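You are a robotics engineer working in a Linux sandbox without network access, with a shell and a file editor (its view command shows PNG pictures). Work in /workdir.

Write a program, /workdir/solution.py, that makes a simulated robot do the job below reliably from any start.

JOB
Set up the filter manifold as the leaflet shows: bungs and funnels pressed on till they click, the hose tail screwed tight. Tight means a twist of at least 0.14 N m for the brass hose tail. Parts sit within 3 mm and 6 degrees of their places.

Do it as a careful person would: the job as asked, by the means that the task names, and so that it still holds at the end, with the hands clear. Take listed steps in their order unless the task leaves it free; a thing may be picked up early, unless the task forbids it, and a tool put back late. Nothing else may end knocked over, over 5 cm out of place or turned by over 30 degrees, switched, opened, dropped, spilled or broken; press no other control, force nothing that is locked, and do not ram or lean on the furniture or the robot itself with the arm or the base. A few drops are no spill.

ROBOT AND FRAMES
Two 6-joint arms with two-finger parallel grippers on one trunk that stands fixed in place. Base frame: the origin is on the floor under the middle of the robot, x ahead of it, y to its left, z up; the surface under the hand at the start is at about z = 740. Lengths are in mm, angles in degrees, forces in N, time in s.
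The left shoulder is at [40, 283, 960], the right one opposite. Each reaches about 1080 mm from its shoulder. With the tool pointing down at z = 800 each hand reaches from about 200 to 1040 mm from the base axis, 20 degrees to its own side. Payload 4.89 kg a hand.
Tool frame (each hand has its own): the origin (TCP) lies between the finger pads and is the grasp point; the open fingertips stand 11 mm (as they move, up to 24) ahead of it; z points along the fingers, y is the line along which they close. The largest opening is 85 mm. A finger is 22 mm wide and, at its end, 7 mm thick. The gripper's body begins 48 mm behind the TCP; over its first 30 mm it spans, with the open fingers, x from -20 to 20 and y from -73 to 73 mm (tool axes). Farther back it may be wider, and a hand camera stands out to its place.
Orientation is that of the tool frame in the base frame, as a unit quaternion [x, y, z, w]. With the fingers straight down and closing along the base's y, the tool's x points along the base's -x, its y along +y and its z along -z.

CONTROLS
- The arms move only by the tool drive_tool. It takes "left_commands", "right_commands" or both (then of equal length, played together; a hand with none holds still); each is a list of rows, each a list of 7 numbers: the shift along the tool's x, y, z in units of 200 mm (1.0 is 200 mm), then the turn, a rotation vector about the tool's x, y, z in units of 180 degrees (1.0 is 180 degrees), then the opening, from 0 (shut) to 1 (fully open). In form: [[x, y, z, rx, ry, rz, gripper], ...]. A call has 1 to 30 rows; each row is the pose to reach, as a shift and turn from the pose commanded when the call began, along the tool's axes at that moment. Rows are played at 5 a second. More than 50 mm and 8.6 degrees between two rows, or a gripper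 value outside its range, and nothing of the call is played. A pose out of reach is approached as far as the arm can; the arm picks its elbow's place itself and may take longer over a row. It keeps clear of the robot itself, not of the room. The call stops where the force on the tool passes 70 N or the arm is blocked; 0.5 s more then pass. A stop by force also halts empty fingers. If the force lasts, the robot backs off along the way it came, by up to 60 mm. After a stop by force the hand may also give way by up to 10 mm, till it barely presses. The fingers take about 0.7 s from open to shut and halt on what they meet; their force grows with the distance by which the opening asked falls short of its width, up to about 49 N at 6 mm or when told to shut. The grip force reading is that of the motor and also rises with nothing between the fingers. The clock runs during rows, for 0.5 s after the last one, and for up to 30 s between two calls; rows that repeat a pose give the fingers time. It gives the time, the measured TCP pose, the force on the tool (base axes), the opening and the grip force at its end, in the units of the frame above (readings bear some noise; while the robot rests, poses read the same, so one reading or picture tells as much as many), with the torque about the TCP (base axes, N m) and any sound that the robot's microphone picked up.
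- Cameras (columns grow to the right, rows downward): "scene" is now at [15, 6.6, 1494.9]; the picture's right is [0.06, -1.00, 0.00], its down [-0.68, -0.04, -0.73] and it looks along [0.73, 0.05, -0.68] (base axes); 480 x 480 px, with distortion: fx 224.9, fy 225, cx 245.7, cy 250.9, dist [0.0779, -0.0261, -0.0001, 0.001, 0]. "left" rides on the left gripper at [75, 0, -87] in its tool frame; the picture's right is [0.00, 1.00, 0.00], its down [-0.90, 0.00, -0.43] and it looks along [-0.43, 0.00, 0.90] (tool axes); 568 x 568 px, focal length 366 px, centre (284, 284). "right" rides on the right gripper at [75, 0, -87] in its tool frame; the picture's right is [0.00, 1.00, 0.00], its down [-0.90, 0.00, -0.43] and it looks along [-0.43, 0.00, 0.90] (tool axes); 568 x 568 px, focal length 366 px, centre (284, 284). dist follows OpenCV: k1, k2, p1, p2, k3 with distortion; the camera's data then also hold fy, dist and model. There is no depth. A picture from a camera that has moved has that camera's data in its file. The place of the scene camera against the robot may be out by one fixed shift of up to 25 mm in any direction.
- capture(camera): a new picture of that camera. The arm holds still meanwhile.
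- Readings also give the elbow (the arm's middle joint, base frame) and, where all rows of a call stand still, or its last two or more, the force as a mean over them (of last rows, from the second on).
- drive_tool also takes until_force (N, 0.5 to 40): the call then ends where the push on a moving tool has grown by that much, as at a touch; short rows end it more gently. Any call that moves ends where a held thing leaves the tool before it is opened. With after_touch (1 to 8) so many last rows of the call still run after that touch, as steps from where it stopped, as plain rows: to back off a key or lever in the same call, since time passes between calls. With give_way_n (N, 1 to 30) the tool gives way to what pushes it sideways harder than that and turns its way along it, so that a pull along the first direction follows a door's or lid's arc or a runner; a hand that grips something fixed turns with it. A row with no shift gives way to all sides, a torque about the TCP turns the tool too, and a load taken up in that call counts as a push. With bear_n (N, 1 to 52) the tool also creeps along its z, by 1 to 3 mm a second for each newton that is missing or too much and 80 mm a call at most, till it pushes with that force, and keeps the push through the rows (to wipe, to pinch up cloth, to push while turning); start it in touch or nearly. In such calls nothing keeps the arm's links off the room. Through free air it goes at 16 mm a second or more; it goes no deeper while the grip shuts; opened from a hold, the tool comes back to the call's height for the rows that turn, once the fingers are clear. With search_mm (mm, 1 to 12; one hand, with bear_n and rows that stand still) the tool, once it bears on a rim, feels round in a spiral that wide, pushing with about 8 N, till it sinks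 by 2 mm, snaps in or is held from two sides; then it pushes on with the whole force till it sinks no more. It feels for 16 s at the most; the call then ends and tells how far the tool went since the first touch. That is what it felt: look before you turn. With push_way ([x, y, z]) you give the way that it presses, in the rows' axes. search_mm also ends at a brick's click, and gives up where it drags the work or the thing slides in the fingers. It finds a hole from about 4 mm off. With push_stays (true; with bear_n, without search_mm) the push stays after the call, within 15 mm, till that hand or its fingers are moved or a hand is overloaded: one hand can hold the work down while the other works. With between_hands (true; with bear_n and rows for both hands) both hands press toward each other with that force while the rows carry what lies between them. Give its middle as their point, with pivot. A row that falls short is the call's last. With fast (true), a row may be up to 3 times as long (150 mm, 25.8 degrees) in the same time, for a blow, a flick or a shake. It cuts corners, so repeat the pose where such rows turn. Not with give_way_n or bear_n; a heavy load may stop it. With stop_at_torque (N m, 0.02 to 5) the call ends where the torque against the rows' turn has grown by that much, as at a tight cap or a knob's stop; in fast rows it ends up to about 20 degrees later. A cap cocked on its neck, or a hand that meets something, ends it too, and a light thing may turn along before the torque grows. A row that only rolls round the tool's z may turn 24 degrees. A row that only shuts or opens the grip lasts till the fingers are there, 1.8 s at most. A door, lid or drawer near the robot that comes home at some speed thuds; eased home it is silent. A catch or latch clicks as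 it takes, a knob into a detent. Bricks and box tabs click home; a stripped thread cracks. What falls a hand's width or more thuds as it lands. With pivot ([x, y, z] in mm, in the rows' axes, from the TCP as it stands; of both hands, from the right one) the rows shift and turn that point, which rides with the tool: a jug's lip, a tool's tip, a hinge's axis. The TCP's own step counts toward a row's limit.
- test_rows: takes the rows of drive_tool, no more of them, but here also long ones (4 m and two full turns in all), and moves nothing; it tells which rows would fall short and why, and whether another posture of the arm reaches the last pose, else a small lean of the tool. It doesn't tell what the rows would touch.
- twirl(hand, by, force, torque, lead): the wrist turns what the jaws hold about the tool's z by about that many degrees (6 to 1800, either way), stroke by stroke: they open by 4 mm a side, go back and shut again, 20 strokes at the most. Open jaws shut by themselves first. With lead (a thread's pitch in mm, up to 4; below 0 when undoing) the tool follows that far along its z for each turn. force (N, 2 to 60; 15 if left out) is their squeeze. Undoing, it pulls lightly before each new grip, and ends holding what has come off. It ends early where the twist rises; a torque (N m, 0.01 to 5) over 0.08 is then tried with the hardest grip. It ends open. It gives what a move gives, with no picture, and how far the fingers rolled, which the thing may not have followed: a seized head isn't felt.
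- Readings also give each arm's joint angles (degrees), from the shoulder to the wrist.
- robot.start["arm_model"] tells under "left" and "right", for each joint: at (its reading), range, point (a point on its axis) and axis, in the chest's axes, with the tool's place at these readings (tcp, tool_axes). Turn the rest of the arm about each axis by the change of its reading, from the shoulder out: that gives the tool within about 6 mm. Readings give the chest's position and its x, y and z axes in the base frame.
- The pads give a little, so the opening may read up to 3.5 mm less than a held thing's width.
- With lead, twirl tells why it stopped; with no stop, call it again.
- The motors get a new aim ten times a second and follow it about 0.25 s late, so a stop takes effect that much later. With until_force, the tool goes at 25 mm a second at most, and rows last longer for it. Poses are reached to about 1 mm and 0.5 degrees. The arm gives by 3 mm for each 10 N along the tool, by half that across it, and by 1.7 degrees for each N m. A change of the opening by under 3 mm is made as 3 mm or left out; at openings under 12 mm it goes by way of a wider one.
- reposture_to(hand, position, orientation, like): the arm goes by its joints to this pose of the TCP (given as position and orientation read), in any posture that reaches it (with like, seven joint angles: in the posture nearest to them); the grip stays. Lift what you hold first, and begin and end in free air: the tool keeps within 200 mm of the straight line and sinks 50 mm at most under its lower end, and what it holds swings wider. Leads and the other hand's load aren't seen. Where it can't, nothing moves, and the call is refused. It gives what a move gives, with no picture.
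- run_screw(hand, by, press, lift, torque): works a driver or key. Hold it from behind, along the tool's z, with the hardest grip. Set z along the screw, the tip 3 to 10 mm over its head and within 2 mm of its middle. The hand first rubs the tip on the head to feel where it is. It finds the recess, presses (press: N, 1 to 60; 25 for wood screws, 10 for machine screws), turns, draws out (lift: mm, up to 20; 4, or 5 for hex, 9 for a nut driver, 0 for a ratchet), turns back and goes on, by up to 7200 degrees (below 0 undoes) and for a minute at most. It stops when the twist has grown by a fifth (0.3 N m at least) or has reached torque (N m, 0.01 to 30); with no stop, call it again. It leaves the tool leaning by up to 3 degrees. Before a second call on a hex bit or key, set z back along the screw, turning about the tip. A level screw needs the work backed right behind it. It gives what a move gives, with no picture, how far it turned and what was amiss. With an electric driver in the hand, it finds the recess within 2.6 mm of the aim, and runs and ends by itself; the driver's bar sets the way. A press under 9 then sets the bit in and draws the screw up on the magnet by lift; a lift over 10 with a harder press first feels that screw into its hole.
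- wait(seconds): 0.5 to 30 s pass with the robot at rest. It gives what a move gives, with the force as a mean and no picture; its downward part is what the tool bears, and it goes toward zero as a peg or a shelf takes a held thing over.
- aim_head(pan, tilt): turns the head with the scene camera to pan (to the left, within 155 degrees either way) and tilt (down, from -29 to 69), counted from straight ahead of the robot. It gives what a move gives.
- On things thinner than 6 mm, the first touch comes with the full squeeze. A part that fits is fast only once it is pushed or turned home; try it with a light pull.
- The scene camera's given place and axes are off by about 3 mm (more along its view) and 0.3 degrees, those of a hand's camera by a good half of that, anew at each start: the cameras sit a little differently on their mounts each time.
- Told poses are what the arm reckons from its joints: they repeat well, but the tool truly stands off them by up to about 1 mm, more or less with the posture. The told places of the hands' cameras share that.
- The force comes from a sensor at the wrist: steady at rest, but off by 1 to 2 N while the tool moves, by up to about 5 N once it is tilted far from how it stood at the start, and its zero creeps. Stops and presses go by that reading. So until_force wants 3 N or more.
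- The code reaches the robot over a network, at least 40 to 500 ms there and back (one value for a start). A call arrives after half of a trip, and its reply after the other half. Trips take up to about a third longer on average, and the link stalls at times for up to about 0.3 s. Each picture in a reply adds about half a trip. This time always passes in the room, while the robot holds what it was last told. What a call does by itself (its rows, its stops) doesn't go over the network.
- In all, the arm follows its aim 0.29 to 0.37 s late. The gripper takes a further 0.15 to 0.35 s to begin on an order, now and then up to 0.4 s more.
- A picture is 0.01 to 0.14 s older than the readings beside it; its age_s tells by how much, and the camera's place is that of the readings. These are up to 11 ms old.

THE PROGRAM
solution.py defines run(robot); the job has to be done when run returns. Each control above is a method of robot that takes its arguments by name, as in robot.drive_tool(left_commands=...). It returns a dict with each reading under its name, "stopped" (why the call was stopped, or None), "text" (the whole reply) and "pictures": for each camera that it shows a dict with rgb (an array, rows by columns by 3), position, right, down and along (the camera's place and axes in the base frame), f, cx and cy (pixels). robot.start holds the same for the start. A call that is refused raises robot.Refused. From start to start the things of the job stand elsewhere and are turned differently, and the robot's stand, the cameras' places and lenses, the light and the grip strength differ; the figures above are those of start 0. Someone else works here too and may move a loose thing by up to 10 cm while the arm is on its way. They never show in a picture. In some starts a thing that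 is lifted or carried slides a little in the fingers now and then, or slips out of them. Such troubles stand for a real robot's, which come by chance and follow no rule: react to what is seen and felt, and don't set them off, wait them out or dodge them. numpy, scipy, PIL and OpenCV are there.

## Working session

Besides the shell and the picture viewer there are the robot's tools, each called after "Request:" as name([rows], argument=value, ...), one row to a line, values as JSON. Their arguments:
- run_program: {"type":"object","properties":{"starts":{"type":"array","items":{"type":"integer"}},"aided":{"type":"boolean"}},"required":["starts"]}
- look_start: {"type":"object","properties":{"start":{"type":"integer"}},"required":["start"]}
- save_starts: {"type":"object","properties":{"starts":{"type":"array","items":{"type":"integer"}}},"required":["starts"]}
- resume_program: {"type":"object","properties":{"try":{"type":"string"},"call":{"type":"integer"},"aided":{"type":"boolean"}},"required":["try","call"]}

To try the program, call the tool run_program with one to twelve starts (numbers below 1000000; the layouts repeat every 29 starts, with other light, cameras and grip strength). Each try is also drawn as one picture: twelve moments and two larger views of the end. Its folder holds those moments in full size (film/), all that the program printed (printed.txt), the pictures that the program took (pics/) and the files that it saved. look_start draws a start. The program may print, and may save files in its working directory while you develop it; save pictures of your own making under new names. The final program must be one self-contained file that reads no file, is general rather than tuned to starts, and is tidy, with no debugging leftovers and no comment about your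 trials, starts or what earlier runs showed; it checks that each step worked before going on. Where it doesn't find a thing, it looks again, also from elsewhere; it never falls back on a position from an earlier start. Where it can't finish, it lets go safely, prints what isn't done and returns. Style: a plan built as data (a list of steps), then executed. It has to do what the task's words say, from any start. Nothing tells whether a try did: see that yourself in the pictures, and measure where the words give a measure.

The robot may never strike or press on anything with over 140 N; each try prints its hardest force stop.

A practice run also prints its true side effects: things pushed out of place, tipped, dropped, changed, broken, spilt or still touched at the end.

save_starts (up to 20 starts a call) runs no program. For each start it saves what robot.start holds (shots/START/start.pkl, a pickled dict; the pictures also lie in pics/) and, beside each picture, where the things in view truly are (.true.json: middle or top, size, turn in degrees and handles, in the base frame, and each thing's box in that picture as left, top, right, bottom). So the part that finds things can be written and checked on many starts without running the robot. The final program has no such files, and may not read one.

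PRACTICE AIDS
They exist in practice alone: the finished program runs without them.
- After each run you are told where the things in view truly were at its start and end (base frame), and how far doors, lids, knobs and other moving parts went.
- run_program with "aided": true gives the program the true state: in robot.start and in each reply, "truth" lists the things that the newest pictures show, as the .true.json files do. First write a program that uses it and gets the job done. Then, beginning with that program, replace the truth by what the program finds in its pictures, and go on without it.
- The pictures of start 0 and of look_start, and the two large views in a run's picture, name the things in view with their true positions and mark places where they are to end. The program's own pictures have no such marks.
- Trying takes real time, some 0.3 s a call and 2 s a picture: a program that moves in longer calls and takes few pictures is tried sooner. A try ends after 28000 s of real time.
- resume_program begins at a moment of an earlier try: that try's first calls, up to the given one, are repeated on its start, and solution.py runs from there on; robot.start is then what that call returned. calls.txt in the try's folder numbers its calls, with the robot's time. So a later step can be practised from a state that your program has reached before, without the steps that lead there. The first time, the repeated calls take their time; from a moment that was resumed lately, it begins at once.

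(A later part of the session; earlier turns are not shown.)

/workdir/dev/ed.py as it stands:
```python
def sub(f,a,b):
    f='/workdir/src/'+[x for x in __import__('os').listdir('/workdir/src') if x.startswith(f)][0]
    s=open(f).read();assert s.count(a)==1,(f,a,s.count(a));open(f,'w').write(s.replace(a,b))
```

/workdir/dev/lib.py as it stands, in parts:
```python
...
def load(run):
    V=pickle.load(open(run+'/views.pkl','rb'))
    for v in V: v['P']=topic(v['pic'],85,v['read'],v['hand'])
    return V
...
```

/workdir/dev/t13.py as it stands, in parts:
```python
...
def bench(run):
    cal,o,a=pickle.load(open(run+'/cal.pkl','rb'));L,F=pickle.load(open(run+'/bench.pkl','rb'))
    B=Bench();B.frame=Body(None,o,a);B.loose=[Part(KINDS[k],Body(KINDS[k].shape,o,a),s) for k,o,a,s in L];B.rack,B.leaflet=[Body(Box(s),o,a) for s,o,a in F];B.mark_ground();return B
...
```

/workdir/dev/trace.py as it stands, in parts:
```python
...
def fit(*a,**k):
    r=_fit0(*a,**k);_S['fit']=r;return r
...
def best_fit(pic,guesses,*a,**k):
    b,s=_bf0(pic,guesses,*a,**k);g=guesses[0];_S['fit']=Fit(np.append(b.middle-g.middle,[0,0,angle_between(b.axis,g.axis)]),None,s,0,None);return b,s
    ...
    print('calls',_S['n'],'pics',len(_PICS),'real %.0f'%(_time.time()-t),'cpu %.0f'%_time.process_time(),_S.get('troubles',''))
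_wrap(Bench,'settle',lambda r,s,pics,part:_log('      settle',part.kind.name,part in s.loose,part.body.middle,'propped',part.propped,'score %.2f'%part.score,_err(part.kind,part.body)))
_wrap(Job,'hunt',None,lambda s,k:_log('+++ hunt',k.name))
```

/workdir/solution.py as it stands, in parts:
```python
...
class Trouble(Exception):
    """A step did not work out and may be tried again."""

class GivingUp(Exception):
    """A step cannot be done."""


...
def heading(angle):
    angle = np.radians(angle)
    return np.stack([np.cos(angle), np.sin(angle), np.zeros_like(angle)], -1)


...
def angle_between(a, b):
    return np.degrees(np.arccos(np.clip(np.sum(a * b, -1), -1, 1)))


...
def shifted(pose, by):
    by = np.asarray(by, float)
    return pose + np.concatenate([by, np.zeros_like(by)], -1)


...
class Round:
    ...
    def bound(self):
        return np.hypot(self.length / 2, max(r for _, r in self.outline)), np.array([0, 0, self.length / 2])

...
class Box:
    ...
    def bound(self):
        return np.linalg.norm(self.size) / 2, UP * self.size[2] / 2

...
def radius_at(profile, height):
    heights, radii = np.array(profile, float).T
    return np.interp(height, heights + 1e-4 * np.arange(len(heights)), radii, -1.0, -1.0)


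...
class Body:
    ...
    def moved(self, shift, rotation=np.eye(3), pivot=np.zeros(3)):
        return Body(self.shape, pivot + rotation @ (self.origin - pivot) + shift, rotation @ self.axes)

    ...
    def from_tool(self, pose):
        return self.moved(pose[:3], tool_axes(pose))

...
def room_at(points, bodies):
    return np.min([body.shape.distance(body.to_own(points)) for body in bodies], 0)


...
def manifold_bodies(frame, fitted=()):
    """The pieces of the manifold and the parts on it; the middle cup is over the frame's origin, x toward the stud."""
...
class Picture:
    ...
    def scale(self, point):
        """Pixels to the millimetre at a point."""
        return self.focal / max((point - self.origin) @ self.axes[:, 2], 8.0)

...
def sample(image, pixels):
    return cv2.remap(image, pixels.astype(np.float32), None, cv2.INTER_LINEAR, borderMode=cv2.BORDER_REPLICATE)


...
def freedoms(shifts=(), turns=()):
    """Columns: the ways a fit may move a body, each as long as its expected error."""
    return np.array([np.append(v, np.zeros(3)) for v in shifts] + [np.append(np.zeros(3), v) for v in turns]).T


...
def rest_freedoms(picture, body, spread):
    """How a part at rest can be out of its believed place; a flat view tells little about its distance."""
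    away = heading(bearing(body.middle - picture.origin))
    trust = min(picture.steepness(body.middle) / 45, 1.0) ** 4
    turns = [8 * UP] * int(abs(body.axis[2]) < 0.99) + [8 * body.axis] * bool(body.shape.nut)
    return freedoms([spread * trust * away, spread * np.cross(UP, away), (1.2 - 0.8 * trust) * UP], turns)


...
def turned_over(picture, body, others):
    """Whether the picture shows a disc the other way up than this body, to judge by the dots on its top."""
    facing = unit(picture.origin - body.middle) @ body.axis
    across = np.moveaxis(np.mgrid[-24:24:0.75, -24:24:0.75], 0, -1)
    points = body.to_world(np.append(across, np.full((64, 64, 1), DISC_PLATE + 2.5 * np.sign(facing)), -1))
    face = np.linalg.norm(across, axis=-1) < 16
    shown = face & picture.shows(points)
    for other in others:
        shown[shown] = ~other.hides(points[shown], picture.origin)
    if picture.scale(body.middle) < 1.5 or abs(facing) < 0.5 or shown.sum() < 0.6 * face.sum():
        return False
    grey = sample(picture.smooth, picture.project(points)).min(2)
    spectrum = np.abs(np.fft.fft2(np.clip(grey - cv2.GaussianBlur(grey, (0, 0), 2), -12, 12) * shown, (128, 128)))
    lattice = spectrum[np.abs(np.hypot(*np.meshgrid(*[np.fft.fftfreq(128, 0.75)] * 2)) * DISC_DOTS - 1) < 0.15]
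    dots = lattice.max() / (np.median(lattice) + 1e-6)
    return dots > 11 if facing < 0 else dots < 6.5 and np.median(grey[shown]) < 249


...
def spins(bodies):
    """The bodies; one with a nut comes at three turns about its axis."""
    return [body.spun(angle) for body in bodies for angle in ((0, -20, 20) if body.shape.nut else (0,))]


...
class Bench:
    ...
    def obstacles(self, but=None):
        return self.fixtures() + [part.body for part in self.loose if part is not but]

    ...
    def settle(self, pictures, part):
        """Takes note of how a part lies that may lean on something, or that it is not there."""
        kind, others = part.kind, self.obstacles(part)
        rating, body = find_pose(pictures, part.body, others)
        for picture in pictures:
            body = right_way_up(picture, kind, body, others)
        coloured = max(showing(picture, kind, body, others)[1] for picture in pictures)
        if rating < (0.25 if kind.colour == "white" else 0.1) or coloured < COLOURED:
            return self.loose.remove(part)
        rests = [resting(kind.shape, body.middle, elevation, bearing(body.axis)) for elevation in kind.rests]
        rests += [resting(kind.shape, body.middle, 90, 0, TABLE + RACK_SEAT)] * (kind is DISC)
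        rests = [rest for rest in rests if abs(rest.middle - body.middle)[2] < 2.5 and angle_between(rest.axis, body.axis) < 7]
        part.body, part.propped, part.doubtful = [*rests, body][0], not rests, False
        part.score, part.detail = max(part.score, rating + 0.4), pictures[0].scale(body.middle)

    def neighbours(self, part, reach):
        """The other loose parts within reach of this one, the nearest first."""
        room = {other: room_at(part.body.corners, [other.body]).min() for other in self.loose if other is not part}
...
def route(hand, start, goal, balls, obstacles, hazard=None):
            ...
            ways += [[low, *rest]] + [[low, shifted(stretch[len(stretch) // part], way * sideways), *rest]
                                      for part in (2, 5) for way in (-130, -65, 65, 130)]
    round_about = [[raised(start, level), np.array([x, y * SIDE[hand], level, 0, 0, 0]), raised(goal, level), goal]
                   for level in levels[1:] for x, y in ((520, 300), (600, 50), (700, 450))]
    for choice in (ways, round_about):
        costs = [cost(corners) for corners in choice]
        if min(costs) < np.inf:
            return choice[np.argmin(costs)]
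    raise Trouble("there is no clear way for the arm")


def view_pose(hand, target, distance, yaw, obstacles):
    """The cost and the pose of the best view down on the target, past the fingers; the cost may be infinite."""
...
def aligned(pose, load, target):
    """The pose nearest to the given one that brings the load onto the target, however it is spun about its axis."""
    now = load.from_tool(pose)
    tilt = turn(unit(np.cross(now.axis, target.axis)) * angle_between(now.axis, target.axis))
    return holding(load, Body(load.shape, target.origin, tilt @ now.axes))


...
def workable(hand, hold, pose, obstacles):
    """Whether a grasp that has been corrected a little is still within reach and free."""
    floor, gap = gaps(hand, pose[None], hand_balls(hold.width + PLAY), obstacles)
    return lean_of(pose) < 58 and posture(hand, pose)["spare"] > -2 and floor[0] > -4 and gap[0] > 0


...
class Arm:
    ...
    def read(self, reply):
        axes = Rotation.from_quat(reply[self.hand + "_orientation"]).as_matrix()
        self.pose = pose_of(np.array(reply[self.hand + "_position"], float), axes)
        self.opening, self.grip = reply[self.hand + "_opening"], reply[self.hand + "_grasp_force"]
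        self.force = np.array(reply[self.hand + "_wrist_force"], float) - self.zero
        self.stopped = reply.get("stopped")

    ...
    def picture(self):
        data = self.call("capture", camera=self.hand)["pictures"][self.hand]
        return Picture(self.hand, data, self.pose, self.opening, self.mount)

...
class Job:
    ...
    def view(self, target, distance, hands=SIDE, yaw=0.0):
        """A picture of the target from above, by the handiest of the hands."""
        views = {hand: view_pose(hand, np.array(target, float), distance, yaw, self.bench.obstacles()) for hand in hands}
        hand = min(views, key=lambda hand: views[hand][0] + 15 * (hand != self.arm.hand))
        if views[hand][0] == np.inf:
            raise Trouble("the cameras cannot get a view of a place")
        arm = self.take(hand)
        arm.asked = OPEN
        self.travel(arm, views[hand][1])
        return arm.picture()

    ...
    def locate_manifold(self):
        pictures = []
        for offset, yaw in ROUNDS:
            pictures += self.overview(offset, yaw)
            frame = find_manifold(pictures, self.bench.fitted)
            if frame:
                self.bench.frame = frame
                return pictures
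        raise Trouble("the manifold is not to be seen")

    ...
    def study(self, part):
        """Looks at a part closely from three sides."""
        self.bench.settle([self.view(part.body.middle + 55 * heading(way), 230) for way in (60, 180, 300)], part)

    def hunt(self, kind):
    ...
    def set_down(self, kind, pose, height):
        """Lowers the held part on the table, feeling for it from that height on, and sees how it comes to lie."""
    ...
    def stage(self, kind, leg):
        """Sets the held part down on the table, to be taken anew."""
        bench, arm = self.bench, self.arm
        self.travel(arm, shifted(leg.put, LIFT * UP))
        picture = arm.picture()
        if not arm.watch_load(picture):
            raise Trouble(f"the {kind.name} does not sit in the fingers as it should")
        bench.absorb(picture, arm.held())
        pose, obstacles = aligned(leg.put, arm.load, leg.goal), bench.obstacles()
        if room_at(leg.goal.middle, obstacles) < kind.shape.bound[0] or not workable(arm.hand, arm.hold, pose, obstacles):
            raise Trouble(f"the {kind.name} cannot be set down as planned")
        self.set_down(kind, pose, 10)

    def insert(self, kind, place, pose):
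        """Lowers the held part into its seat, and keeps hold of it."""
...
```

```bash
cd /workdir && cp -r src tmp/src_022 && cd dev && python - <<'EOF'
from ed import sub
sub('a','''class GivingUp(Exception):''','''class NoWay(Trouble):
    """A motion cannot be planned; nothing has moved."""


class GivingUp(Exception):''')
sub('f','''raise Trouble("there is no clear way for the arm")''','''raise NoWay("there is no clear way for the arm")''')
sub('h','''raise Trouble("the cameras cannot get a view of a place")''','''raise NoWay("the cameras cannot get a view of a place")''')
sub('h','''        self.bench.settle([self.view(part.body.middle + 55 * heading(way), 230) for way in (60, 180, 300)], part)
''','''        pictures = []
        for way in (60, 180, 300):
            with suppress(NoWay):
                pictures.append(self.view(part.body.middle + 55 * heading(way), 230))
        if not (pictures and self.bench.settle(pictures, part)):
            self.bench.loose.remove(part)
''')
sub('e','''        """Takes note of how a part lies that may lean on something, or that it is not there."""''','''        """Takes note of how a part lies that may lean on something; tells whether it is there."""''')
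sub('e','''            return self.loose.remove(part)
        rests =''','''            return False
        rests =''')
sub('e','''        rests = [rest for rest in rests if abs(rest.middle - body.middle)[2] < 2.5 and angle_between(rest.axis, body.axis) < 7]
        part.body, part.propped, part.doubtful = [*rests, body][0], not rests, False
        part.score, part.detail = max(part.score, rating + 0.4), pictures[0].scale(body.middle)
''','''        rests = [rest for rest in rests
                 if abs(rest.middle - body.middle)[2] < 2.5 and angle_between(rest.axis, body.axis) < 10]
        part.body, part.propped, part.doubtful = [*rests, body][0], not rests, False
        part.score, part.detail = max(part.score, rating + 0.4), pictures[0].scale(body.middle)
        return True
''')
sub('h','''        pose, obstacles = aligned(leg.put, arm.load, leg.goal), bench.obstacles()
        if room_at(leg.goal.middle, obstacles) < kind.shape.bound[0] or not workable(arm.hand, arm.hold, pose, obstacles):
            raise Trouble(f"the {kind.name} cannot be set down as planned")
        self.set_down(kind, pose, 10)
''','''        obstacles, body = bench.obstacles(), arm.load.from_tool(leg.put)
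        poses = [aligned(leg.put, arm.load, leg.goal)]
        if angle_between(body.axis, leg.goal.axis) < 12:
            as_planned = shifted(leg.put, leg.goal.middle - body.middle)
            poses.insert(0 if kind.shape.plain else 1, as_planned)
        poses = [pose for pose in poses if workable(arm.hand, arm.hold, pose, obstacles)]
        if not poses or room_at(leg.goal.middle, obstacles) < kind.shape.bound[0]:
            raise Trouble(f"the {kind.name} cannot be set down as planned")
        self.set_down(kind, poses[0], 10)
''')
EOF
cd .. && sed -i "s/_log('      settle',part.kind.name,part in s.loose,/_log('      settle',part.kind.name,r,/" dev/trace.py && awk 'length>120{print FILENAME": "FNR": "length}' src/*.py; python -m pyflakes src/../solution.py 2>&1 | head -3; cat build.sh
```

```text
src/b_shapes.py: 27: 126
src/c_vision.py: 135: 122
src/d_finding.py: 97: 122
src/d_finding.py: 211: 123
src/d_finding.py: 249: 121
src/h_job.py: 38: 121
python3.13: No module named pyflakes
#!/bin/bash
cd /workdir; cat src/*.py "$@" > solution.py; python3 -m pyflakes solution.py 2>/dev/null; python3 -c "import ast;ast.parse(open('solution.py').read())"; wc -l solution.py
```

```bash
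cd /workdir/dev && python - <<'EOF'
from ed import sub
sub('b','''        inside = (q[..., 2] > 0.05) & (q[..., 2] < self.length - 0.05) & (off_axis < radius_at(self.outline, q[..., 2]) - 0.1)
        return inside & (off_axis > radius_at(self.bore, q[..., 2]) + 0.1) if self.bore else inside
''','''        height = q[..., 2]
        inside = (height > 0.05) & (height < self.length - 0.05) & (off_axis < radius_at(self.outline, height) - 0.1)
        return inside & (off_axis > radius_at(self.bore, height) + 0.1) if self.bore else inside
''')
sub('c','''    left, middle, right = (sample(picture.smooth, spots + side * normals[:, None, ::-1] * [1, -1]) for side in (-1, 0, 1))
''','''    along = normals[:, None, ::-1] * [1, -1]
    left, middle, right = (sample(picture.smooth, spots + side * along) for side in (-1, 0, 1))
''')
sub('d','''    body, support = best_fit(picture, spins(guesses), lambda guess: rest_freedoms(picture, guess, spread), others, spread)
''','''    body, support = best_fit(picture, spins(guesses), lambda guess: rest_freedoms(picture, guess, spread),
                             others, spread)
''')
sub('d','''    return foot + height, {radius for h, radius in shape.outline + shape.bore + shape.rings if h == height and radius > 10}
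''','''    circles = shape.outline + shape.bore + shape.rings
    return foot + height, {radius for h, radius in circles if h == height and radius > 10}
''')
sub('d','''            found = fit([picture], manifold_bodies(frame), freedoms(4 * np.eye(3), 2 * np.eye(3)), search=7, pivot=pivot)
''','''            free = freedoms(4 * np.eye(3), 2 * np.eye(3))
            found = fit([picture], manifold_bodies(frame), free, search=7.0, pivot=pivot)
''')
sub('h','''        views = {hand: view_pose(hand, np.array(target, float), distance, yaw, self.bench.obstacles()) for hand in hands}
''','''        target, obstacles = np.array(target, float), self.bench.obstacles()
        views = {hand: view_pose(hand, target, distance, yaw, obstacles) for hand in hands}
''')
EOF
cd .. && ./build.sh && awk 'length>120{print FILENAME": "FNR": "length}' src/*.py; python - <<'EOF'
import ast,re
src=open('/workdir/solution.py').read();t=ast.parse(src)
names=set()
for n in ast.walk(t):
    if isinstance(n,(ast.FunctionDef,ast.ClassDef)): names.add(n.name)
    if isinstance(n,ast.Name) and isinstance(n.ctx,ast.Store): names.add(n.id)
    if isinstance(n,ast.Attribute) and isinstance(n.ctx,ast.Store): names.add(n.attr)
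    if isinstance(n,ast.alias): names.add(n.asname or n.name)
    if isinstance(n,ast.arg): names.add(n.arg)
for n in sorted(names):
    if len(re.findall(r'\b%s\b'%re.escape(n),src))<2: print('once:',n)
EOF
./build.sh dev/trace.py
```

```text
1987 solution.py
2071 solution.py
```

Request:
run_program(starts=[100,101,102,103,104,105,106,107,108,109,110,111], aided=false)

```text
start 100: the program ran to its end; ended at 961 s after 491 calls; force stops 0; side effects: none; picture: runs/023_start100/film.png
truly, at the start (base frame, mm): steel manifold middle [850.0, 172.0, 779.0], turned -90.0 degrees; blue filter base middle [648.0, 253.0, 765.0], turned 86.0 degrees; white support disc middle [775.0, 491.0, 776.0], turned -88.0 degrees; funnel lid middle [828.0, -254.0, 753.0], turned 162.0 degrees; blue filter base middle [928.0, 578.0, 765.0], turned 157.0 degrees; white support disc middle [850.0, 493.0, 776.0], turned -88.0 degrees; funnel lid middle [955.0, 22.0, 753.0], turned -93.0 degrees; blue filter base middle [697.0, 604.0, 765.0], turned 50.0 degrees; white support disc middle [925.0, 495.0, 776.0], turned -88.0 degrees; funnel lid middle [662.0, -271.0, 753.0], turned -180.0 degrees; red bung middle [719.0, 177.0, 753.0], turned 55.0 degrees; amber funnel middle [706.0, -111.0, 767.0], turned -140.0 degrees; red bung middle [735.0, 320.0, 753.0], turned -86.0 degrees; amber funnel middle [713.0, 46.0, 767.0], turned 155.0 degrees; red bung middle [950.0, 195.0, 753.0], turned 99.0 degrees; amber funnel middle [913.0, -90.0, 767.0], turned -152.0 degrees
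truly, at the end (base frame, mm): steel manifold middle [849.0, 172.0, 779.0], turned -90.0 degrees; blue filter base middle [850.0, 85.0, 833.0], turned 76.0 degrees; funnel lid middle [849.0, 190.0, 924.0], turned -169.0 degrees; blue filter base middle [849.0, 190.0, 833.0], turned 108.0 degrees; funnel lid middle [849.0, 295.0, 924.0], turned -93.0 degrees; funnel lid middle [849.0, 85.0, 924.0], turned -150.0 degrees; red bung middle [850.0, 85.0, 819.0], turned 56.0 degrees; amber funnel middle [850.0, 85.0, 884.0], turned 160.0 degrees; amber funnel middle [849.0, 295.0, 884.0], turned -160.0 degrees; red bung middle [849.0, 190.0, 819.0], turned 97.0 degrees; amber funnel middle [849.0, 190.0, 884.0], turned 178.0 degrees; brass hose tail middle [850.0, 5.0, 808.0], turned 60.0 degrees
The filter manifold is set up.
calls 491 pics 161 real 1107 cpu 113 ['184:the part has left the fingers']

start 101: the program ran to its end; ended at 824 s after 402 calls; force stops 0; side effects: none; picture: runs/023_start101/film.png
truly, at the start (base frame, mm): steel manifold middle [871.0, 28.0, 779.0], turned -92.0 degrees; blue filter base middle [670.0, 303.0, 765.0], turned 54.0 degrees; white support disc middle [770.0, 341.0, 776.0], turned -93.0 degrees; funnel lid middle [818.0, -363.0, 753.0], turned -135.0 degrees; blue filter base middle [665.0, 201.0, 765.0], turned -18.0 degrees; white support disc middle [845.0, 338.0, 776.0], turned -93.0 degrees; funnel lid middle [986.0, -62.0, 753.0], turned -81.0 degrees; blue filter base middle [1077.0, 418.0, 765.0], turned 128.0 degrees; white support disc middle [920.0, 335.0, 776.0], turned -93.0 degrees; funnel lid middle [982.0, -370.0, 753.0], turned -59.0 degrees; red bung middle [761.0, 61.0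, 753.0], turned -1.0 degrees; amber funnel middle [704.0, -218.0, 767.0], turned 43.0 degrees; red bung middle [671.0, 82.0, 753.0], turned -149.0 degrees; amber funnel middle [723.0, -342.0, 767.0], turned -68.0 degrees; red bung middle [699.0, -66.0, 753.0], turned -170.0 degrees; amber funnel middle [874.0, -252.0, 767.0], turned -62.0 degrees
truly, at the end (base frame, mm): steel manifold middle [871.0, 28.0, 779.0], turned -92.0 degrees; blue filter base middle [871.0, 46.0, 833.0], turned 32.0 degrees; funnel lid middle [872.0, 46.0, 924.0], turned -98.0 degrees; blue filter base middle [868.0, -59.0, 833.0], turned -39.0 degrees; funnel lid middle [874.0, 151.0, 924.0], turned -113.0 degrees; funnel lid middle [868.0, -59.0, 924.0], turned -41.0 degrees; amber funnel middle [874.0, 150.0, 884.0], turned 157.0 degrees; amber funnel middle [868.0, -59.0, 884.0], turned 41.0 degrees; amber funnel middle [871.0, 46.0, 884.0], turned -40.0 degrees; brass hose tail middle [866.0, -139.0, 808.0], turned 118.0 degrees
The filter manifold is set up.
calls 402 pics 122 real 953 cpu 79

start 102: the program ran to its end; ended at 1032 s after 449 calls; force stops 0; side effects: none; picture: runs/023_start102/film.png
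truly, at the start (base frame, mm): steel manifold middle [743.0, 68.0, 779.0], turned 99.0 degrees; blue filter base middle [517.0, 350.0, 765.0], turned 43.0 degrees; white support disc middle [615.0, 445.0, 776.0], turned -90.0 degrees; funnel lid middle [679.0, -193.0, 753.0], turned -73.0 degrees; blue filter base middle [541.0, 499.0, 765.0], turned 96.0 degrees; white support disc middle [690.0, 445.0, 776.0], turned -90.0 degrees; funnel lid middle [886.0, -249.0, 753.0], turned 24.0 degrees; blue filter base middle [853.0, 470.0, 765.0], turned 112.0 degrees; white support disc middle [765.0, 445.0, 776.0], turned -90.0 degrees; funnel lid middle [613.0, -312.0, 753.0], turned 147.0 degrees; red bung middle [612.0, 202.0, 753.0], turned 162.0 degrees; amber funnel middle [533.0, 70.0, 767.0], turned 78.0 degrees; red bung middle [531.0, 234.0, 753.0], turned -30.0 degrees; amber funnel middle [780.0, -194.0, 767.0], turned -47.0 degrees; red bung middle [516.0, 154.0, 753.0], turned 146.0 degrees; amber funnel middle [527.0, -69.0, 767.0], turned 94.0 degrees
truly, at the end (base frame, mm): steel manifold middle [743.0, 68.0, 779.0], turned 99.0 degrees; blue filter base middle [761.0, -53.0, 833.0], turned 11.0 degrees; funnel lid middle [731.0, 154.0, 924.0], turned -54.0 degrees; blue filter base middle [730.0, 155.0, 833.0], turned 65.0 degrees; funnel lid middle [746.0, 51.0, 924.0], turned 52.0 degrees; blue filter base middle [746.0, 50.0, 833.0], turned 147.0 degrees; funnel lid middle [762.0, -54.0, 924.0], turned 166.0 degrees; red bung middle [746.0, 51.0, 819.0], turned 150.0 degrees; amber funnel middle [746.0, 50.0, 884.0], turned 159.0 degrees; red bung middle [730.0, 155.0, 819.0], turned -30.0 degrees; amber funnel middle [730.0, 155.0, 884.0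], turned 9.0 degrees; red bung middle [762.0, -53.0, 819.0], turned 174.0 degrees; amber funnel middle [761.0, -53.0, 884.0], turned 159.0 degrees; brass hose tail middle [718.0, 234.0, 808.0], turned 68.0 degrees
The filter manifold is set up.
calls 449 pics 139 real 1146 cpu 95 ['157:the filter base is not between the fingers']

start 103: the program ran to its end; ended at 901 s after 436 calls; force stops 0; side effects: none; picture: runs/023_start103/film.png
truly, at the start (base frame, mm): steel manifold middle [785.0, 87.0, 779.0], turned -95.0 degrees; blue filter base middle [621.0, 194.0, 765.0], turned -95.0 degrees; white support disc middle [715.0, 395.0, 776.0], turned -90.0 degrees; funnel lid middle [623.0, -313.0, 753.0], turned 121.0 degrees; blue filter base middle [773.0, 470.0, 765.0], turned -58.0 degrees; white support disc middle [790.0, 395.0, 776.0], turned -90.0 degrees; funnel lid middle [880.0, -323.0, 753.0], turned 179.0 degrees; blue filter base middle [882.0, 514.0, 765.0], turned -87.0 degrees; white support disc middle [865.0, 395.0, 776.0], turned -90.0 degrees; funnel lid middle [972.0, -277.0, 753.0], turned 87.0 degrees; red bung middle [647.0, 27.0, 753.0], turned 31.0 degrees; amber funnel middle [727.0, -162.0, 767.0], turned -178.0 degrees; red bung middle [628.0, 378.0, 753.0], turned 18.0 degrees; amber funnel middle [818.0, -151.0, 767.0], turned -177.0 degrees; red bung middle [621.0, -116.0, 753.0], turned 28.0 degrees; amber funnel middle [912.0, -91.0, 767.0], turned -79.0 degrees
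truly, at the end (base frame, mm): steel manifold middle [785.0, 87.0, 779.0], turned -95.0 degrees; blue filter base middle [777.0, 0.0, 833.0], turned -109.0 degrees; funnel lid middle [786.0, 104.0, 924.0], turned 157.0 degrees; blue filter base middle [786.0, 104.0, 833.0], turned -133.0 degrees; funnel lid middle [796.0, 209.0, 924.0], turned -136.0 degrees; blue filter base middle [795.0, 209.0, 833.0], turned -111.0 degrees; funnel lid middle [777.0, 0.0, 924.0], turned 121.0 degrees; red bung middle [786.0, 104.0, 819.0], turned 35.0 degrees; amber funnel middle [777.0, 0.0, 884.0], turned 175.0 degrees; red bung middle [795.0, 209.0, 819.0], turned 4.0 degrees; amber funnel middle [786.0, 104.0, 884.0], turned -166.0 degrees; amber funnel middle [795.0, 209.0, 884.0], turned 75.0 degrees; brass hose tail middle [770.0, -80.0, 808.0], turned -125.0 degrees
The filter manifold is set up.
calls 436 pics 141 real 1046 cpu 92 ['346:the lid is not between the fingers']

start 104: the program ran to its end; ended at 751 s after 390 calls; force stops 0; side effects: none; picture: runs/023_start104/film.png
truly, at the start (base frame, mm): steel manifold middle [750.0, 81.0, 779.0], turned -95.0 degrees; blue filter base middle [939.0, 462.0, 765.0], turned -115.0 degrees; white support disc middle [665.0, 395.0, 776.0], turned -90.0 degrees; funnel lid middle [622.0, -283.0, 753.0], turned 82.0 degrees; blue filter base middle [574.0, 45.0, 765.0], turned 25.0 degrees; white support disc middle [740.0, 395.0, 776.0], turned -90.0 degrees; funnel lid middle [568.0, -44.0, 753.0], turned -22.0 degrees; blue filter base middle [567.0, 462.0, 765.0], turned -157.0 degrees; white support disc middle [815.0, 395.0, 776.0], turned -90.0 degrees; funnel lid middle [891.0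, -49.0, 753.0], turned 179.0 degrees; red bung middle [900.0, 142.0, 753.0], turned -176.0 degrees; amber funnel middle [561.0, -184.0, 767.0], turned -104.0 degrees; red bung middle [559.0, 169.0, 753.0], turned -17.0 degrees; amber funnel middle [659.0, -181.0, 767.0], turned -70.0 degrees; red bung middle [748.0, -182.0, 753.0], turned 5.0 degrees; amber funnel middle [908.0, -326.0, 767.0], turned 84.0 degrees
truly, at the end (base frame, mm): steel manifold middle [750.0, 80.0, 779.0], turned -95.0 degrees; blue filter base middle [760.0, 203.0, 833.0], turned -130.0 degrees; funnel lid middle [742.0, -6.0, 924.0], turned 107.0 degrees; blue filter base middle [742.0, -6.0, 833.0], turned 20.0 degrees; funnel lid middle [752.0, 98.0, 924.0], turned -7.0 degrees; blue filter base middle [751.0, 98.0, 833.0], turned 169.0 degrees; funnel lid middle [760.0, 203.0, 924.0], turned -156.0 degrees; red bung middle [760.0, 202.0, 819.0], turned -170.0 degrees; amber funnel middle [751.0, 98.0, 884.0], turned -15.0 degrees; red bung middle [751.0, 98.0, 819.0], turned -23.0 degrees; amber funnel middle [760.0, 203.0, 884.0], turned -6.0 degrees; red bung middle [742.0, -7.0, 819.0], turned 21.0 degrees; amber funnel middle [742.0, -6.0, 884.0], turned -155.0 degrees; brass hose tail middle [735.0, -86.0, 808.0], turned 175.0 degrees
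The filter manifold is set up.
calls 390 pics 120 real 894 cpu 79

start 105: the program ran to its end; ended at 879 s after 468 calls; force stops 0; side effects: none; picture: runs/023_start105/film.png
truly, at the start (base frame, mm): steel manifold middle [808.0, 137.0, 779.0], turned -106.0 degrees; blue filter base middle [556.0, 449.0, 765.0], turned 153.0 degrees; white support disc middle [665.0, 495.0, 776.0], turned -90.0 degrees; funnel lid middle [731.0, -147.0, 753.0], turned -49.0 degrees; blue filter base middle [556.0, 177.0, 765.0], turned -122.0 degrees; white support disc middle [740.0, 495.0, 776.0], turned -90.0 degrees; funnel lid middle [639.0, -24.0, 753.0], turned -107.0 degrees; blue filter base middle [963.0, 485.0, 765.0], turned 95.0 degrees; white support disc middle [815.0, 495.0, 776.0], turned -90.0 degrees; funnel lid middle [637.0, -226.0, 753.0], turned -80.0 degrees; red bung middle [583.0, 282.0, 753.0], turned -155.0 degrees; amber funnel middle [621.0, 94.0, 767.0], turned 175.0 degrees; red bung middle [651.0, 270.0, 753.0], turned -150.0 degrees; amber funnel middle [573.0, -139.0, 767.0], turned -174.0 degrees; red bung middle [635.0, 203.0, 753.0], turned -46.0 degrees; amber funnel middle [880.0, -239.0, 767.0], turned -174.0 degrees
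truly, at the end (base frame, mm): steel manifold middle [808.0, 137.0, 779.0], turned -106.0 degrees; blue filter base middle [813.0, 154.0, 833.0], turned 127.0 degrees; funnel lid middle [813.0, 154.0, 924.0], turned -25.0 degrees; blue filter base middle [785.0, 53.0, 833.0], turned -128.0 degrees; funnel lid middle [842.0, 255.0, 924.0], turned -83.0 degrees; funnel lid middle [785.0, 53.0, 924.0], turned -56.0 degrees; red bung middle [813.0, 154.0, 819.0], turned -162.0 degrees; amber funnel middle [841.0, 255.0, 884.0], turned -160.0 degrees; amber funnel middle [813.0, 154.0, 884.0], turned -165.0 degrees; red bung middle [784.0, 53.0, 819.0], turned -51.0 degrees; amber funnel middle [785.0, 53.0, 884.0], turned 135.0 degrees; brass hose tail middle [763.0, -24.0, 808.0], turned 164.0 degrees
The filter manifold is set up.
calls 468 pics 142 real 1051 cpu 95 ['110:the bung is not between the fingers']

start 106: the program ran to its end; ended at 762 s after 384 calls; force stops 0; side effects: none; picture: runs/023_start106/film.png
truly, at the start (base frame, mm): steel manifold middle [674.0, 171.0, 779.0], turned -100.0 degrees; blue filter base middle [810.0, 333.0, 765.0], turned 82.0 degrees; white support disc middle [615.0, 495.0, 776.0], turned -90.0 degrees; funnel lid middle [662.0, -76.0, 753.0], turned 26.0 degrees; blue filter base middle [818.0, 208.0, 765.0], turned -25.0 degrees; white support disc middle [690.0, 495.0, 776.0], turned -90.0 degrees; funnel lid middle [657.0, -264.0, 753.0], turned 77.0 degrees; blue filter base middle [776.0, 597.0, 765.0], turned -105.0 degrees; white support disc middle [765.0, 495.0, 776.0], turned -90.0 degrees; funnel lid middle [553.0, -166.0, 753.0], turned 172.0 degrees; red bung middle [534.0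, 346.0, 753.0], turned 125.0 degrees; amber funnel middle [505.0, -43.0, 767.0], turned -142.0 degrees; red bung middle [850.0, 464.0, 753.0], turned -101.0 degrees; amber funnel middle [822.0, -20.0, 767.0], turned 176.0 degrees; red bung middle [833.0, 98.0, 753.0], turned 113.0 degrees; amber funnel middle [528.0, 62.0, 767.0], turned -164.0 degrees
truly, at the end (base frame, mm): steel manifold middle [674.0, 171.0, 779.0], turned -100.0 degrees; funnel lid middle [693.0, 293.0, 924.0], turned 56.0 degrees; blue filter base middle [659.0, 85.0, 833.0], turned -35.0 degrees; funnel lid middle [659.0, 86.0, 924.0], turned 108.0 degrees; funnel lid middle [676.0, 189.0, 924.0], turned -157.0 degrees; amber funnel middle [659.0, 85.0, 884.0], turned 140.0 degrees; amber funnel middle [676.0, 189.0, 884.0], turned -167.0 degrees; red bung middle [659.0, 85.0, 819.0], turned 104.0 degrees; amber funnel middle [694.0, 292.0, 884.0], turned -130.0 degrees; brass hose tail middle [646.0, 6.0, 808.0], turned 51.0 degrees
The filter manifold is set up.
calls 384 pics 123 real 926 cpu 92

start 107: the program ran to its end; ended at 1019 s after 459 calls; force stops 0; side effects: none; picture: runs/023_start107/film.png
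truly, at the start (base frame, mm): steel manifold middle [736.0, 231.0, 779.0], turned -89.0 degrees; blue filter base middle [575.0, 407.0, 765.0], turned -99.0 degrees; white support disc middle [684.0, 545.0, 776.0], turned -94.0 degrees; funnel lid middle [671.0, -204.0, 753.0], turned -151.0 degrees; blue filter base middle [730.0, 642.0, 765.0], turned -164.0 degrees; white support disc middle [759.0, 540.0, 776.0], turned -94.0 degrees; funnel lid middle [795.0, -168.0, 753.0], turned 131.0 degrees; blue filter base middle [852.0, 331.0, 765.0], turned -111.0 degrees; funnel lid middle [691.0, -80.0, 753.0], turned 30.0 degrees; red bung middle [631.0, 188.0, 753.0], turned 109.0 degrees; amber funnel middle [889.0, 220.0, 767.0], turned -114.0 degrees; red bung middle [877.0, 135.0, 753.0], turned -126.0 degrees; amber funnel middle [615.0, 30.0, 767.0], turned 141.0 degrees; red bung middle [554.0, 313.0, 753.0], turned -30.0 degrees; amber funnel middle [937.0, -40.0, 767.0], turned 14.0 degrees; brass hose tail middle [778.0, -5.0, 751.0], turned -97.0 degrees
truly, at the end (base frame, mm): steel manifold middle [736.0, 231.0, 779.0], turned -89.0 degrees; blue filter base middle [736.0, 249.0, 833.0], turned -108.0 degrees; funnel lid middle [737.0, 144.0, 924.0], turned -102.0 degrees; blue filter base middle [734.0, 354.0, 833.0], turned 177.0 degrees; funnel lid middle [736.0, 249.0, 924.0], turned 169.0 degrees; blue filter base middle [738.0, 144.0, 833.0], turned -132.0 degrees; funnel lid middle [735.0, 354.0, 924.0], turned 89.0 degrees; amber funnel middle [734.0, 354.0, 884.0], turned -159.0 degrees; amber funnel middle [736.0, 249.0, 884.0], turned -159.0 degrees; red bung middle [734.0, 354.0, 819.0], turned -31.0 degrees; amber funnel middle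 [738.0, 144.0, 884.0], turned 21.0 degrees; brass hose tail middle [739.0, 64.0, 808.0], turned -119.0 degrees
The filter manifold is set up.
calls 459 pics 152 real 1136 cpu 100 ['339:the part has left the fingers', '406:the part has left the fingers']

start 108: the program ran to its end; ended at 1258 s after 578 calls; force stops 0; side effects: none; picture: runs/023_start108/film.png
truly, at the start (base frame, mm): steel manifold middle [727.0, 188.0, 779.0], turned -88.0 degrees; blue filter base middle [681.0, 612.0, 765.0], turned 158.0 degrees; white support disc middle [677.0, 496.0, 776.0], turned -90.0 degrees; funnel lid middle [566.0, 41.0, 753.0], turned -46.0 degrees; blue filter base middle [564.0, 448.0, 765.0], turned -113.0 degrees; white support disc middle [752.0, 497.0, 776.0], turned -90.0 degrees; funnel lid middle [830.0, -204.0, 753.0], turned -24.0 degrees; blue filter base middle [803.0, 594.0, 765.0], turned 83.0 degrees; white support disc middle [827.0, 497.0, 776.0], turned -90.0 degrees; funnel lid middle [621.0, -173.0, 753.0], turned -98.0 degrees; red bung middle [585.0, 145.0, 753.0], turned -77.0 degrees; amber funnel middle [670.0, -60.0, 767.0], turned -163.0 degrees; red bung middle [606.0, 254.0, 753.0], turned -48.0 degrees; amber funnel middle [860.0, -17.0, 767.0], turned 143.0 degrees; red bung middle [876.0, 69.0, 753.0], turned -69.0 degrees; amber funnel middle [855.0, 169.0, 767.0], turned -150.0 degrees
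truly, at the end (base frame, mm): steel manifold middle [727.0, 188.0, 779.0], turned -88.0 degrees; funnel lid middle [722.0, 310.0, 924.0], turned -24.0 degrees; blue filter base middle [729.0, 101.0, 833.0], turned -151.0 degrees; funnel lid middle [729.0, 101.0, 924.0], turned -1.0 degrees; funnel lid middle [727.0, 206.0, 924.0], turned -48.0 degrees; amber funnel middle [729.0, 101.0, 884.0], turned 164.0 degrees; amber funnel middle [726.0, 206.0, 884.0], turned 177.0 degrees; red bung middle [730.0, 101.0, 819.0], turned -107.0 degrees; amber funnel middle [722.0, 311.0, 884.0], turned -144.0 degrees; brass hose tail middle [732.0, 21.0, 808.0], turned 122.0 degrees
The filter manifold is set up.
calls 578 pics 206 real 1268 cpu 137 ['36:the hose tail is not between the fingers', '296:the funnel is not where it was', '361:the funnel is not where it was', '432:the part has left the fingers', '471:the part has left the fingers', '509:the part has left the fingers']

start 109: the program ran to its end; ended at 930 s after 408 calls; force stops 0; side effects: none; picture: runs/023_start109/film.png
truly, at the start (base frame, mm): steel manifold middle [694.0, 141.0, 779.0], turned -87.0 degrees; blue filter base middle [516.0, 325.0, 765.0], turned -30.0 degrees; white support disc middle [615.0, 495.0, 776.0], turned -90.0 degrees; funnel lid middle [567.0, 143.0, 753.0], turned -127.0 degrees; blue filter base middle [687.0, 607.0, 765.0], turned 94.0 degrees; white support disc middle [690.0, 495.0, 776.0], turned -90.0 degrees; funnel lid middle [654.0, -270.0, 753.0], turned 174.0 degrees; blue filter base middle [852.0, 365.0, 765.0], turned -30.0 degrees; white support disc middle [765.0, 495.0, 776.0], turned -90.0 degrees; funnel lid middle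 [850.0, -213.0, 753.0], turned 110.0 degrees; amber funnel middle [877.0, -119.0, 767.0], turned 144.0 degrees; red bung middle [503.0, 405.0, 753.0], turned 133.0 degrees; amber funnel middle [662.0, -116.0, 767.0], turned 147.0 degrees; red bung middle [555.0, -68.0, 753.0], turned 153.0 degrees; amber funnel middle [849.0, 99.0, 767.0], turned 153.0 degrees; brass hose tail middle [546.0, 237.0, 751.0], turned -95.0 degrees
truly, at the end (base frame, mm): steel manifold middle [694.0, 141.0, 779.0], turned -87.0 degrees; blue filter base middle [699.0, 54.0, 833.0], turned -47.0 degrees; funnel lid middle [688.0, 263.0, 924.0], turned -104.0 degrees; funnel lid middle [699.0, 54.0, 924.0], turned -164.0 degrees; funnel lid middle [693.0, 160.0, 924.0], turned 134.0 degrees; amber funnel middle [693.0, 159.0, 884.0], turned 172.0 degrees; amber funnel middle [699.0, 54.0, 884.0], turned -147.0 degrees; red bung middle [699.0, 54.0, 819.0], turned 166.0 degrees; amber funnel middle [688.0, 264.0, 884.0], turned 175.0 degrees; brass hose tail middle [703.0, -26.0, 808.0], turned -117.0 degrees
The filter manifold is set up.
calls 408 pics 124 real 1092 cpu 86

start 110: the program ran to its end; ended at 858 s after 421 calls; force stops 0; side effects: none; picture: runs/023_start110/film.png
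truly, at the start (base frame, mm): steel manifold middle [848.0, 178.0, 779.0], turned -89.0 degrees; blue filter base middle [731.0, 59.0, 765.0], turned -146.0 degrees; white support disc middle [776.0, 500.0, 776.0], turned -72.0 degrees; funnel lid middle [973.0, -67.0, 753.0], turned 156.0 degrees; blue filter base middle [1002.0, 158.0, 765.0], turned -150.0 degrees; white support disc middle [848.0, 523.0, 776.0], turned -72.0 degrees; funnel lid middle [868.0, -118.0, 753.0], turned 150.0 degrees; blue filter base middle [988.0, 252.0, 765.0], turned -80.0 degrees; white support disc middle [919.0, 546.0, 776.0], turned -72.0 degrees; funnel lid middle [887.0, -294.0, 753.0], turned -122.0 degrees; red bung middle [740.0, 288.0, 753.0], turned -153.0 degrees; amber funnel middle [741.0, -287.0, 767.0], turned -169.0 degrees; red bung middle [737.0, 203.0, 753.0], turned 59.0 degrees; amber funnel middle [753.0, -61.0, 767.0], turned -147.0 degrees; red bung middle [652.0, 29.0, 753.0], turned -157.0 degrees; amber funnel middle [673.0, -190.0, 767.0], turned -72.0 degrees
truly, at the end (base frame, mm): steel manifold middle [848.0, 178.0, 779.0], turned -89.0 degrees; blue filter base middle [849.0, 91.0, 833.0], turned -144.0 degrees; funnel lid middle [846.0, 301.0, 924.0], turned 173.0 degrees; blue filter base middle [847.0, 196.0, 833.0], turned -129.0 degrees; funnel lid middle [847.0, 196.0, 924.0], turned 163.0 degrees; funnel lid middle [849.0, 91.0, 924.0], turned -92.0 degrees; amber funnel middle [849.0, 91.0, 884.0], turned -171.0 degrees; red bung middle [848.0, 196.0, 819.0], turned 62.0 degrees; amber funnel middle [845.0, 301.0, 884.0], turned -147.0 degrees; red bung middle [850.0, 91.0, 819.0], turned -145.0 degrees; amber funnel middle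 [847.0, 196.0, 884.0], turned 51.0 degrees; brass hose tail middle [851.0, 11.0, 808.0], turned 61.0 degrees
The filter manifold is set up.
calls 421 pics 129 real 988 cpu 84

start 111: the program ran to its end; ended at 1084 s after 458 calls; force stops 0; side effects: none; picture: runs/023_start111/film.png
truly, at the start (base frame, mm): steel manifold middle [876.0, 45.0, 779.0], turned -92.0 degrees; blue filter base middle [632.0, 93.0, 765.0], turned -94.0 degrees; white support disc middle [822.0, 408.0, 776.0], turned -97.0 degrees; funnel lid middle [659.0, -369.0, 753.0], turned -116.0 degrees; blue filter base middle [689.0, 279.0, 765.0], turned 64.0 degrees; white support disc middle [896.0, 399.0, 776.0], turned -97.0 degrees; funnel lid middle [686.0, -101.0, 753.0], turned -179.0 degrees; blue filter base middle [683.0, 192.0, 765.0], turned -157.0 degrees; white support disc middle [971.0, 389.0, 776.0], turned -97.0 degrees; funnel lid middle [1054.0, -279.0, 753.0], turned -66.0 degrees; red bung middle [921.0, 520.0, 753.0], turned 136.0 degrees; amber funnel middle [725.0, -247.0, 767.0], turned 127.0 degrees; red bung middle [740.0, 58.0, 753.0], turned -80.0 degrees; amber funnel middle [841.0, -253.0, 767.0], turned -141.0 degrees; red bung middle [704.0, -11.0, 753.0], turned -101.0 degrees; amber funnel middle [962.0, -189.0, 767.0], turned 179.0 degrees
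truly, at the end (base frame, mm): steel manifold middle [876.0, 45.0, 779.0], turned -92.0 degrees; blue filter base middle [873.0, -42.0, 833.0], turned -97.0 degrees; funnel lid middle [873.0, -42.0, 924.0], turned -82.0 degrees; funnel lid middle [879.0, 168.0, 924.0], turned -160.0 degrees; blue filter base middle [876.0, 62.0, 833.0], turned -169.0 degrees; funnel lid middle [876.0, 62.0, 924.0], turned -58.0 degrees; amber funnel middle [876.0, 62.0, 884.0], turned -143.0 degrees; amber funnel middle [873.0, -42.0, 884.0], turned -162.0 degrees; amber funnel middle [879.0, 167.0, 884.0], turned 177.0 degrees; brass hose tail middle [871.0, -123.0, 808.0], turned -121.0 degrees
The filter manifold is set up.
calls 458 pics 130 real 1267 cpu 85
```

```bash
cd /workdir; for r in runs/023_*; do echo "$r snaps $(grep -c "snap" $r/log.txt) thuds $(grep -c thud $r/log.txt) other: $(grep -o "'heard': '[^']*'" $r/log.txt | sort | uniq -c | tr '\n' ' ')"; grep "twirl" $r/log.txt | cut -c1-330; done; grep -i -B1 -A12 "twirl" runs/023_start100/calls.txt | head -40
```

```text
runs/023_start100 snaps 6 thuds 0 other:       6 'heard': 'snap' 
  62  197.4    l twirl<screw<carry 0 {'by': 1440, 'lead': 1.5, 'force': 20, 'torque': 0.3} [ 850.9    4.3  818.3 -169.7   -0.3    0.3] F [-0.1, -0.2, 0.3] o 34.7 g 0.1  {'fingers rolled': 1010.0, 'strokes': 7}
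  63  221.0    l twirl<screw<carry 0 {'by': 1440, 'lead': 1.5, 'force': 20, 'torque': 0.3} [849.8   4.8 818.4 -61.6  -0.6   0.5] F [0.9, -0.5, -0.5] o 34.7 g 0.0 the twist at the wrist rose to the torqu {'fingers rolled': 61.0, 'strokes': 3}
runs/023_start101 snaps 6 thuds 0 other:       6 'heard': 'snap' 
  60  202.3    r twirl<screw<carry 0 {'by': 1440, 'lead': 1.5, 'force': 20, 'torque': 0.3} [ 866.  -139.3  814.7  -64.7    0.1    0.1] F [-0.2, 0.1, 0.4] o 34.8 g 0.1 the twist at the wrist rose to the torqu {'fingers rolled': 1043.0, 'strokes': 8}
runs/023_start102 snaps 6 thuds 0 other:       6 'heard': 'snap' 
  62  220.9    l twirl<screw<carry 0 {'by': 1440, 'lead': 1.5, 'force': 20, 'torque': 0.3} [ 717.9  233.7  815.2 -150.9    0.    -0.6] F [0.4, -0.6, -0.4] o 34.9 g 0.0  {'fingers rolled': 1000.0, 'strokes': 7}
  63  244.9    l twirl<screw<carry 0 {'by': 1440, 'lead': 1.5, 'force': 20, 'torque': 0.3} [718.4 233.6 815.  -53.4   0.2  -0.4] F [0.0, 0.0, -0.1] o 34.9 g 0.2 the twist at the wrist rose to the torqu {'fingers rolled': 82.0, 'strokes': 3}
runs/023_start103 snaps 6 thuds 0 other:       6 'heard': 'snap' 
  60  204.3    r twirl<screw<carry 0 {'by': 1440, 'lead': 1.5, 'force': 20, 'torque': 0.3} [770.3 -80.5 815.1 -66.7   0.1  -0.2] F [-0.3, 0.3, 0.4] o 34.7 g 0.0 the twist at the wrist rose to the torqu {'fingers rolled': 1036.0, 'strokes': 8}
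runs/023_start104 snaps 6 thuds 0 other:       6 'heard': 'snap' 
  59  189.1    r twirl<screw<carry 0 {'by': 1440, 'lead': 1.5, 'force': 20, 'torque': 0.3} [735.1 -86.1 815.1 -66.5  -0.3   0.4] F [-0.1, -0.2, 0.1] o 34.8 g 0.1 the twist at the wrist rose to the torqu {'fingers rolled': 1034.0, 'strokes': 8}
runs/023_start105 snaps 6 thuds 0 other:       6 'heard': 'snap' 
  73  209.2    r twirl<screw<carry 0 {'by': 1440, 'lead': 1.5, 'force': 20, 'torque': 0.3} [ 763.1  -24.1  815.  -135.5    0.2   -0.2] F [0.3, 0.5, 0.3] o 34.5 g 0.1  {'fingers rolled': 1080.0, 'strokes': 7}
  74  229.9    r twirl<screw<carry 0 {'by': 1440, 'lead': 1.5, 'force': 20, 'torque': 0.3} [763.3 -23.7 814.8  42.8   0.7  -0.1] F [0.1, 0.8, 0.3] o 34.5 g 0.0 the twist at the wrist rose to the torqu {'fingers rolled': 0.0, 'strokes': 2}
runs/023_start106 snaps 6 thuds 0 other:       6 'heard': 'snap' 
  58  183.2    l twirl<screw<carry 0 {'by': 1440, 'lead': 1.5, 'force': 20, 'torque': 0.3} [ 646.     5.9  815.1 -179.9    0.2   -0.1] F [0.0, 0.9, 0.3] o 34.3 g 0.0  {'fingers rolled': 1010.0, 'strokes': 7}
  59  206.9    l twirl<screw<carry 0 {'by': 1440, 'lead': 1.5, 'force': 20, 'torque': 0.3} [645.9   6.1 814.6 -70.6  -0.1   0.3] F [0.3, 0.2, -0.4] o 34.9 g 0.0 the twist at the wrist rose to the torqu {'fingers rolled': 62.0, 'strokes': 3}
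runs/023_start107 snaps 6 thuds 0 other:       6 'heard': 'snap' 
  60  206.9    l twirl<screw<carry 0 {'by': 1440, 'lead': 1.5, 'force': 20, 'torque': 0.3} [ 739.4   65.   816.3 -168.9    0.    -0.3] F [0.0, 0.4, 0.3] o 34.4 g 0.1  {'fingers rolled': 1010.0, 'strokes': 7}
  61  230.6    l twirl<screw<carry 0 {'by': 1440, 'lead': 1.5, 'force': 20, 'torque': 0.3} [739.4  64.9 816.1 -60.5   0.4  -0.4] F [0.3, -0.1, 0.0] o 34.4 g 0.0 the twist at the wrist rose to the torqu {'fingers rolled': 61.0, 'strokes': 3}
runs/023_start108 snaps 6 thuds 1 other:       6 'heard': 'snap'       1 'heard': 'thud' 
  87  279.2    r twirl<screw<carry 0 {'by': 1440, 'lead': 1.5, 'force': 20, 'torque': 0.3} [733.   20.3 814.3 -59.3  -0.8   0.3] F [0.8, 0.2, 0.3] o 34.8 g 0.0 the twist at the wrist rose to the torqu {'fingers rolled': 1037.0, 'strokes': 8}
runs/023_start109 snaps 6 thuds 0 other:       6 'heard': 'snap' 
  61  221.9    r twirl<screw<carry 0 {'by': 1440, 'lead': 1.5, 'force': 20, 'torque': 0.3} [703.4 -26.5 815.4 -58.8   0.1   0.7] F [0.4, 0.3, 0.0] o 34.8 g 0.0 the twist at the wrist rose to the torqu {'fingers rolled': 1033.0, 'strokes': 8}
runs/023_start110 snaps 6 thuds 0 other:       6 'heard': 'snap' 
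  58  192.1    l twirl<screw<carry 0 {'by': 1440, 'lead': 1.5, 'force': 20, 'torque': 0.3} [ 851.2   10.2  816.2 -168.5    0.5   -0.2] F [-0.4, -0.6, 0.0] o 34.8 g 0.1  {'fingers rolled': 1010.0, 'strokes': 7}
  59  215.9    l twirl<screw<carry 0 {'by': 1440, 'lead': 1.5, 'force': 20, 'torque': 0.3} [851.   10.1 815.7 -61.8   0.3  -0.4] F [-0.2, -0.8, -0.2] o 34.1 g 0.0 the twist at the wrist rose to the torqu {'fingers rolled': 61.0, 'strokes': 3}
runs/023_start111 snaps 6 thuds 0 other:       6 'heard': 'snap' 
  61  225.2    r twirl<screw<carry 0 {'by': 1440, 'lead': 1.5, 'force': 20, 'torque': 0.3} [ 870.3 -122.8  814.5  -63.1    0.4    0.3] F [0.3, 0.9, -1.2] o 34.8 g 0.1 the twist at the wrist rose to the torqu {'fingers rolled': 1042.0, 'strokes': 8}
61 131.3 s drive_tool
62 197.4 s twirl
63 221.0 s twirl
64 222.8 s drive_tool
65 223.9 s drive_tool
66 224.1 s capture
67 228.3 s drive_tool
68 228.4 s capture
69 232.6 s drive_tool
70 232.7 s capture
71 234.9 s drive_tool
72 235.1 s capture
73 236.3 s drive_tool
74 239.6 s drive_tool
75 239.7 s capture
```

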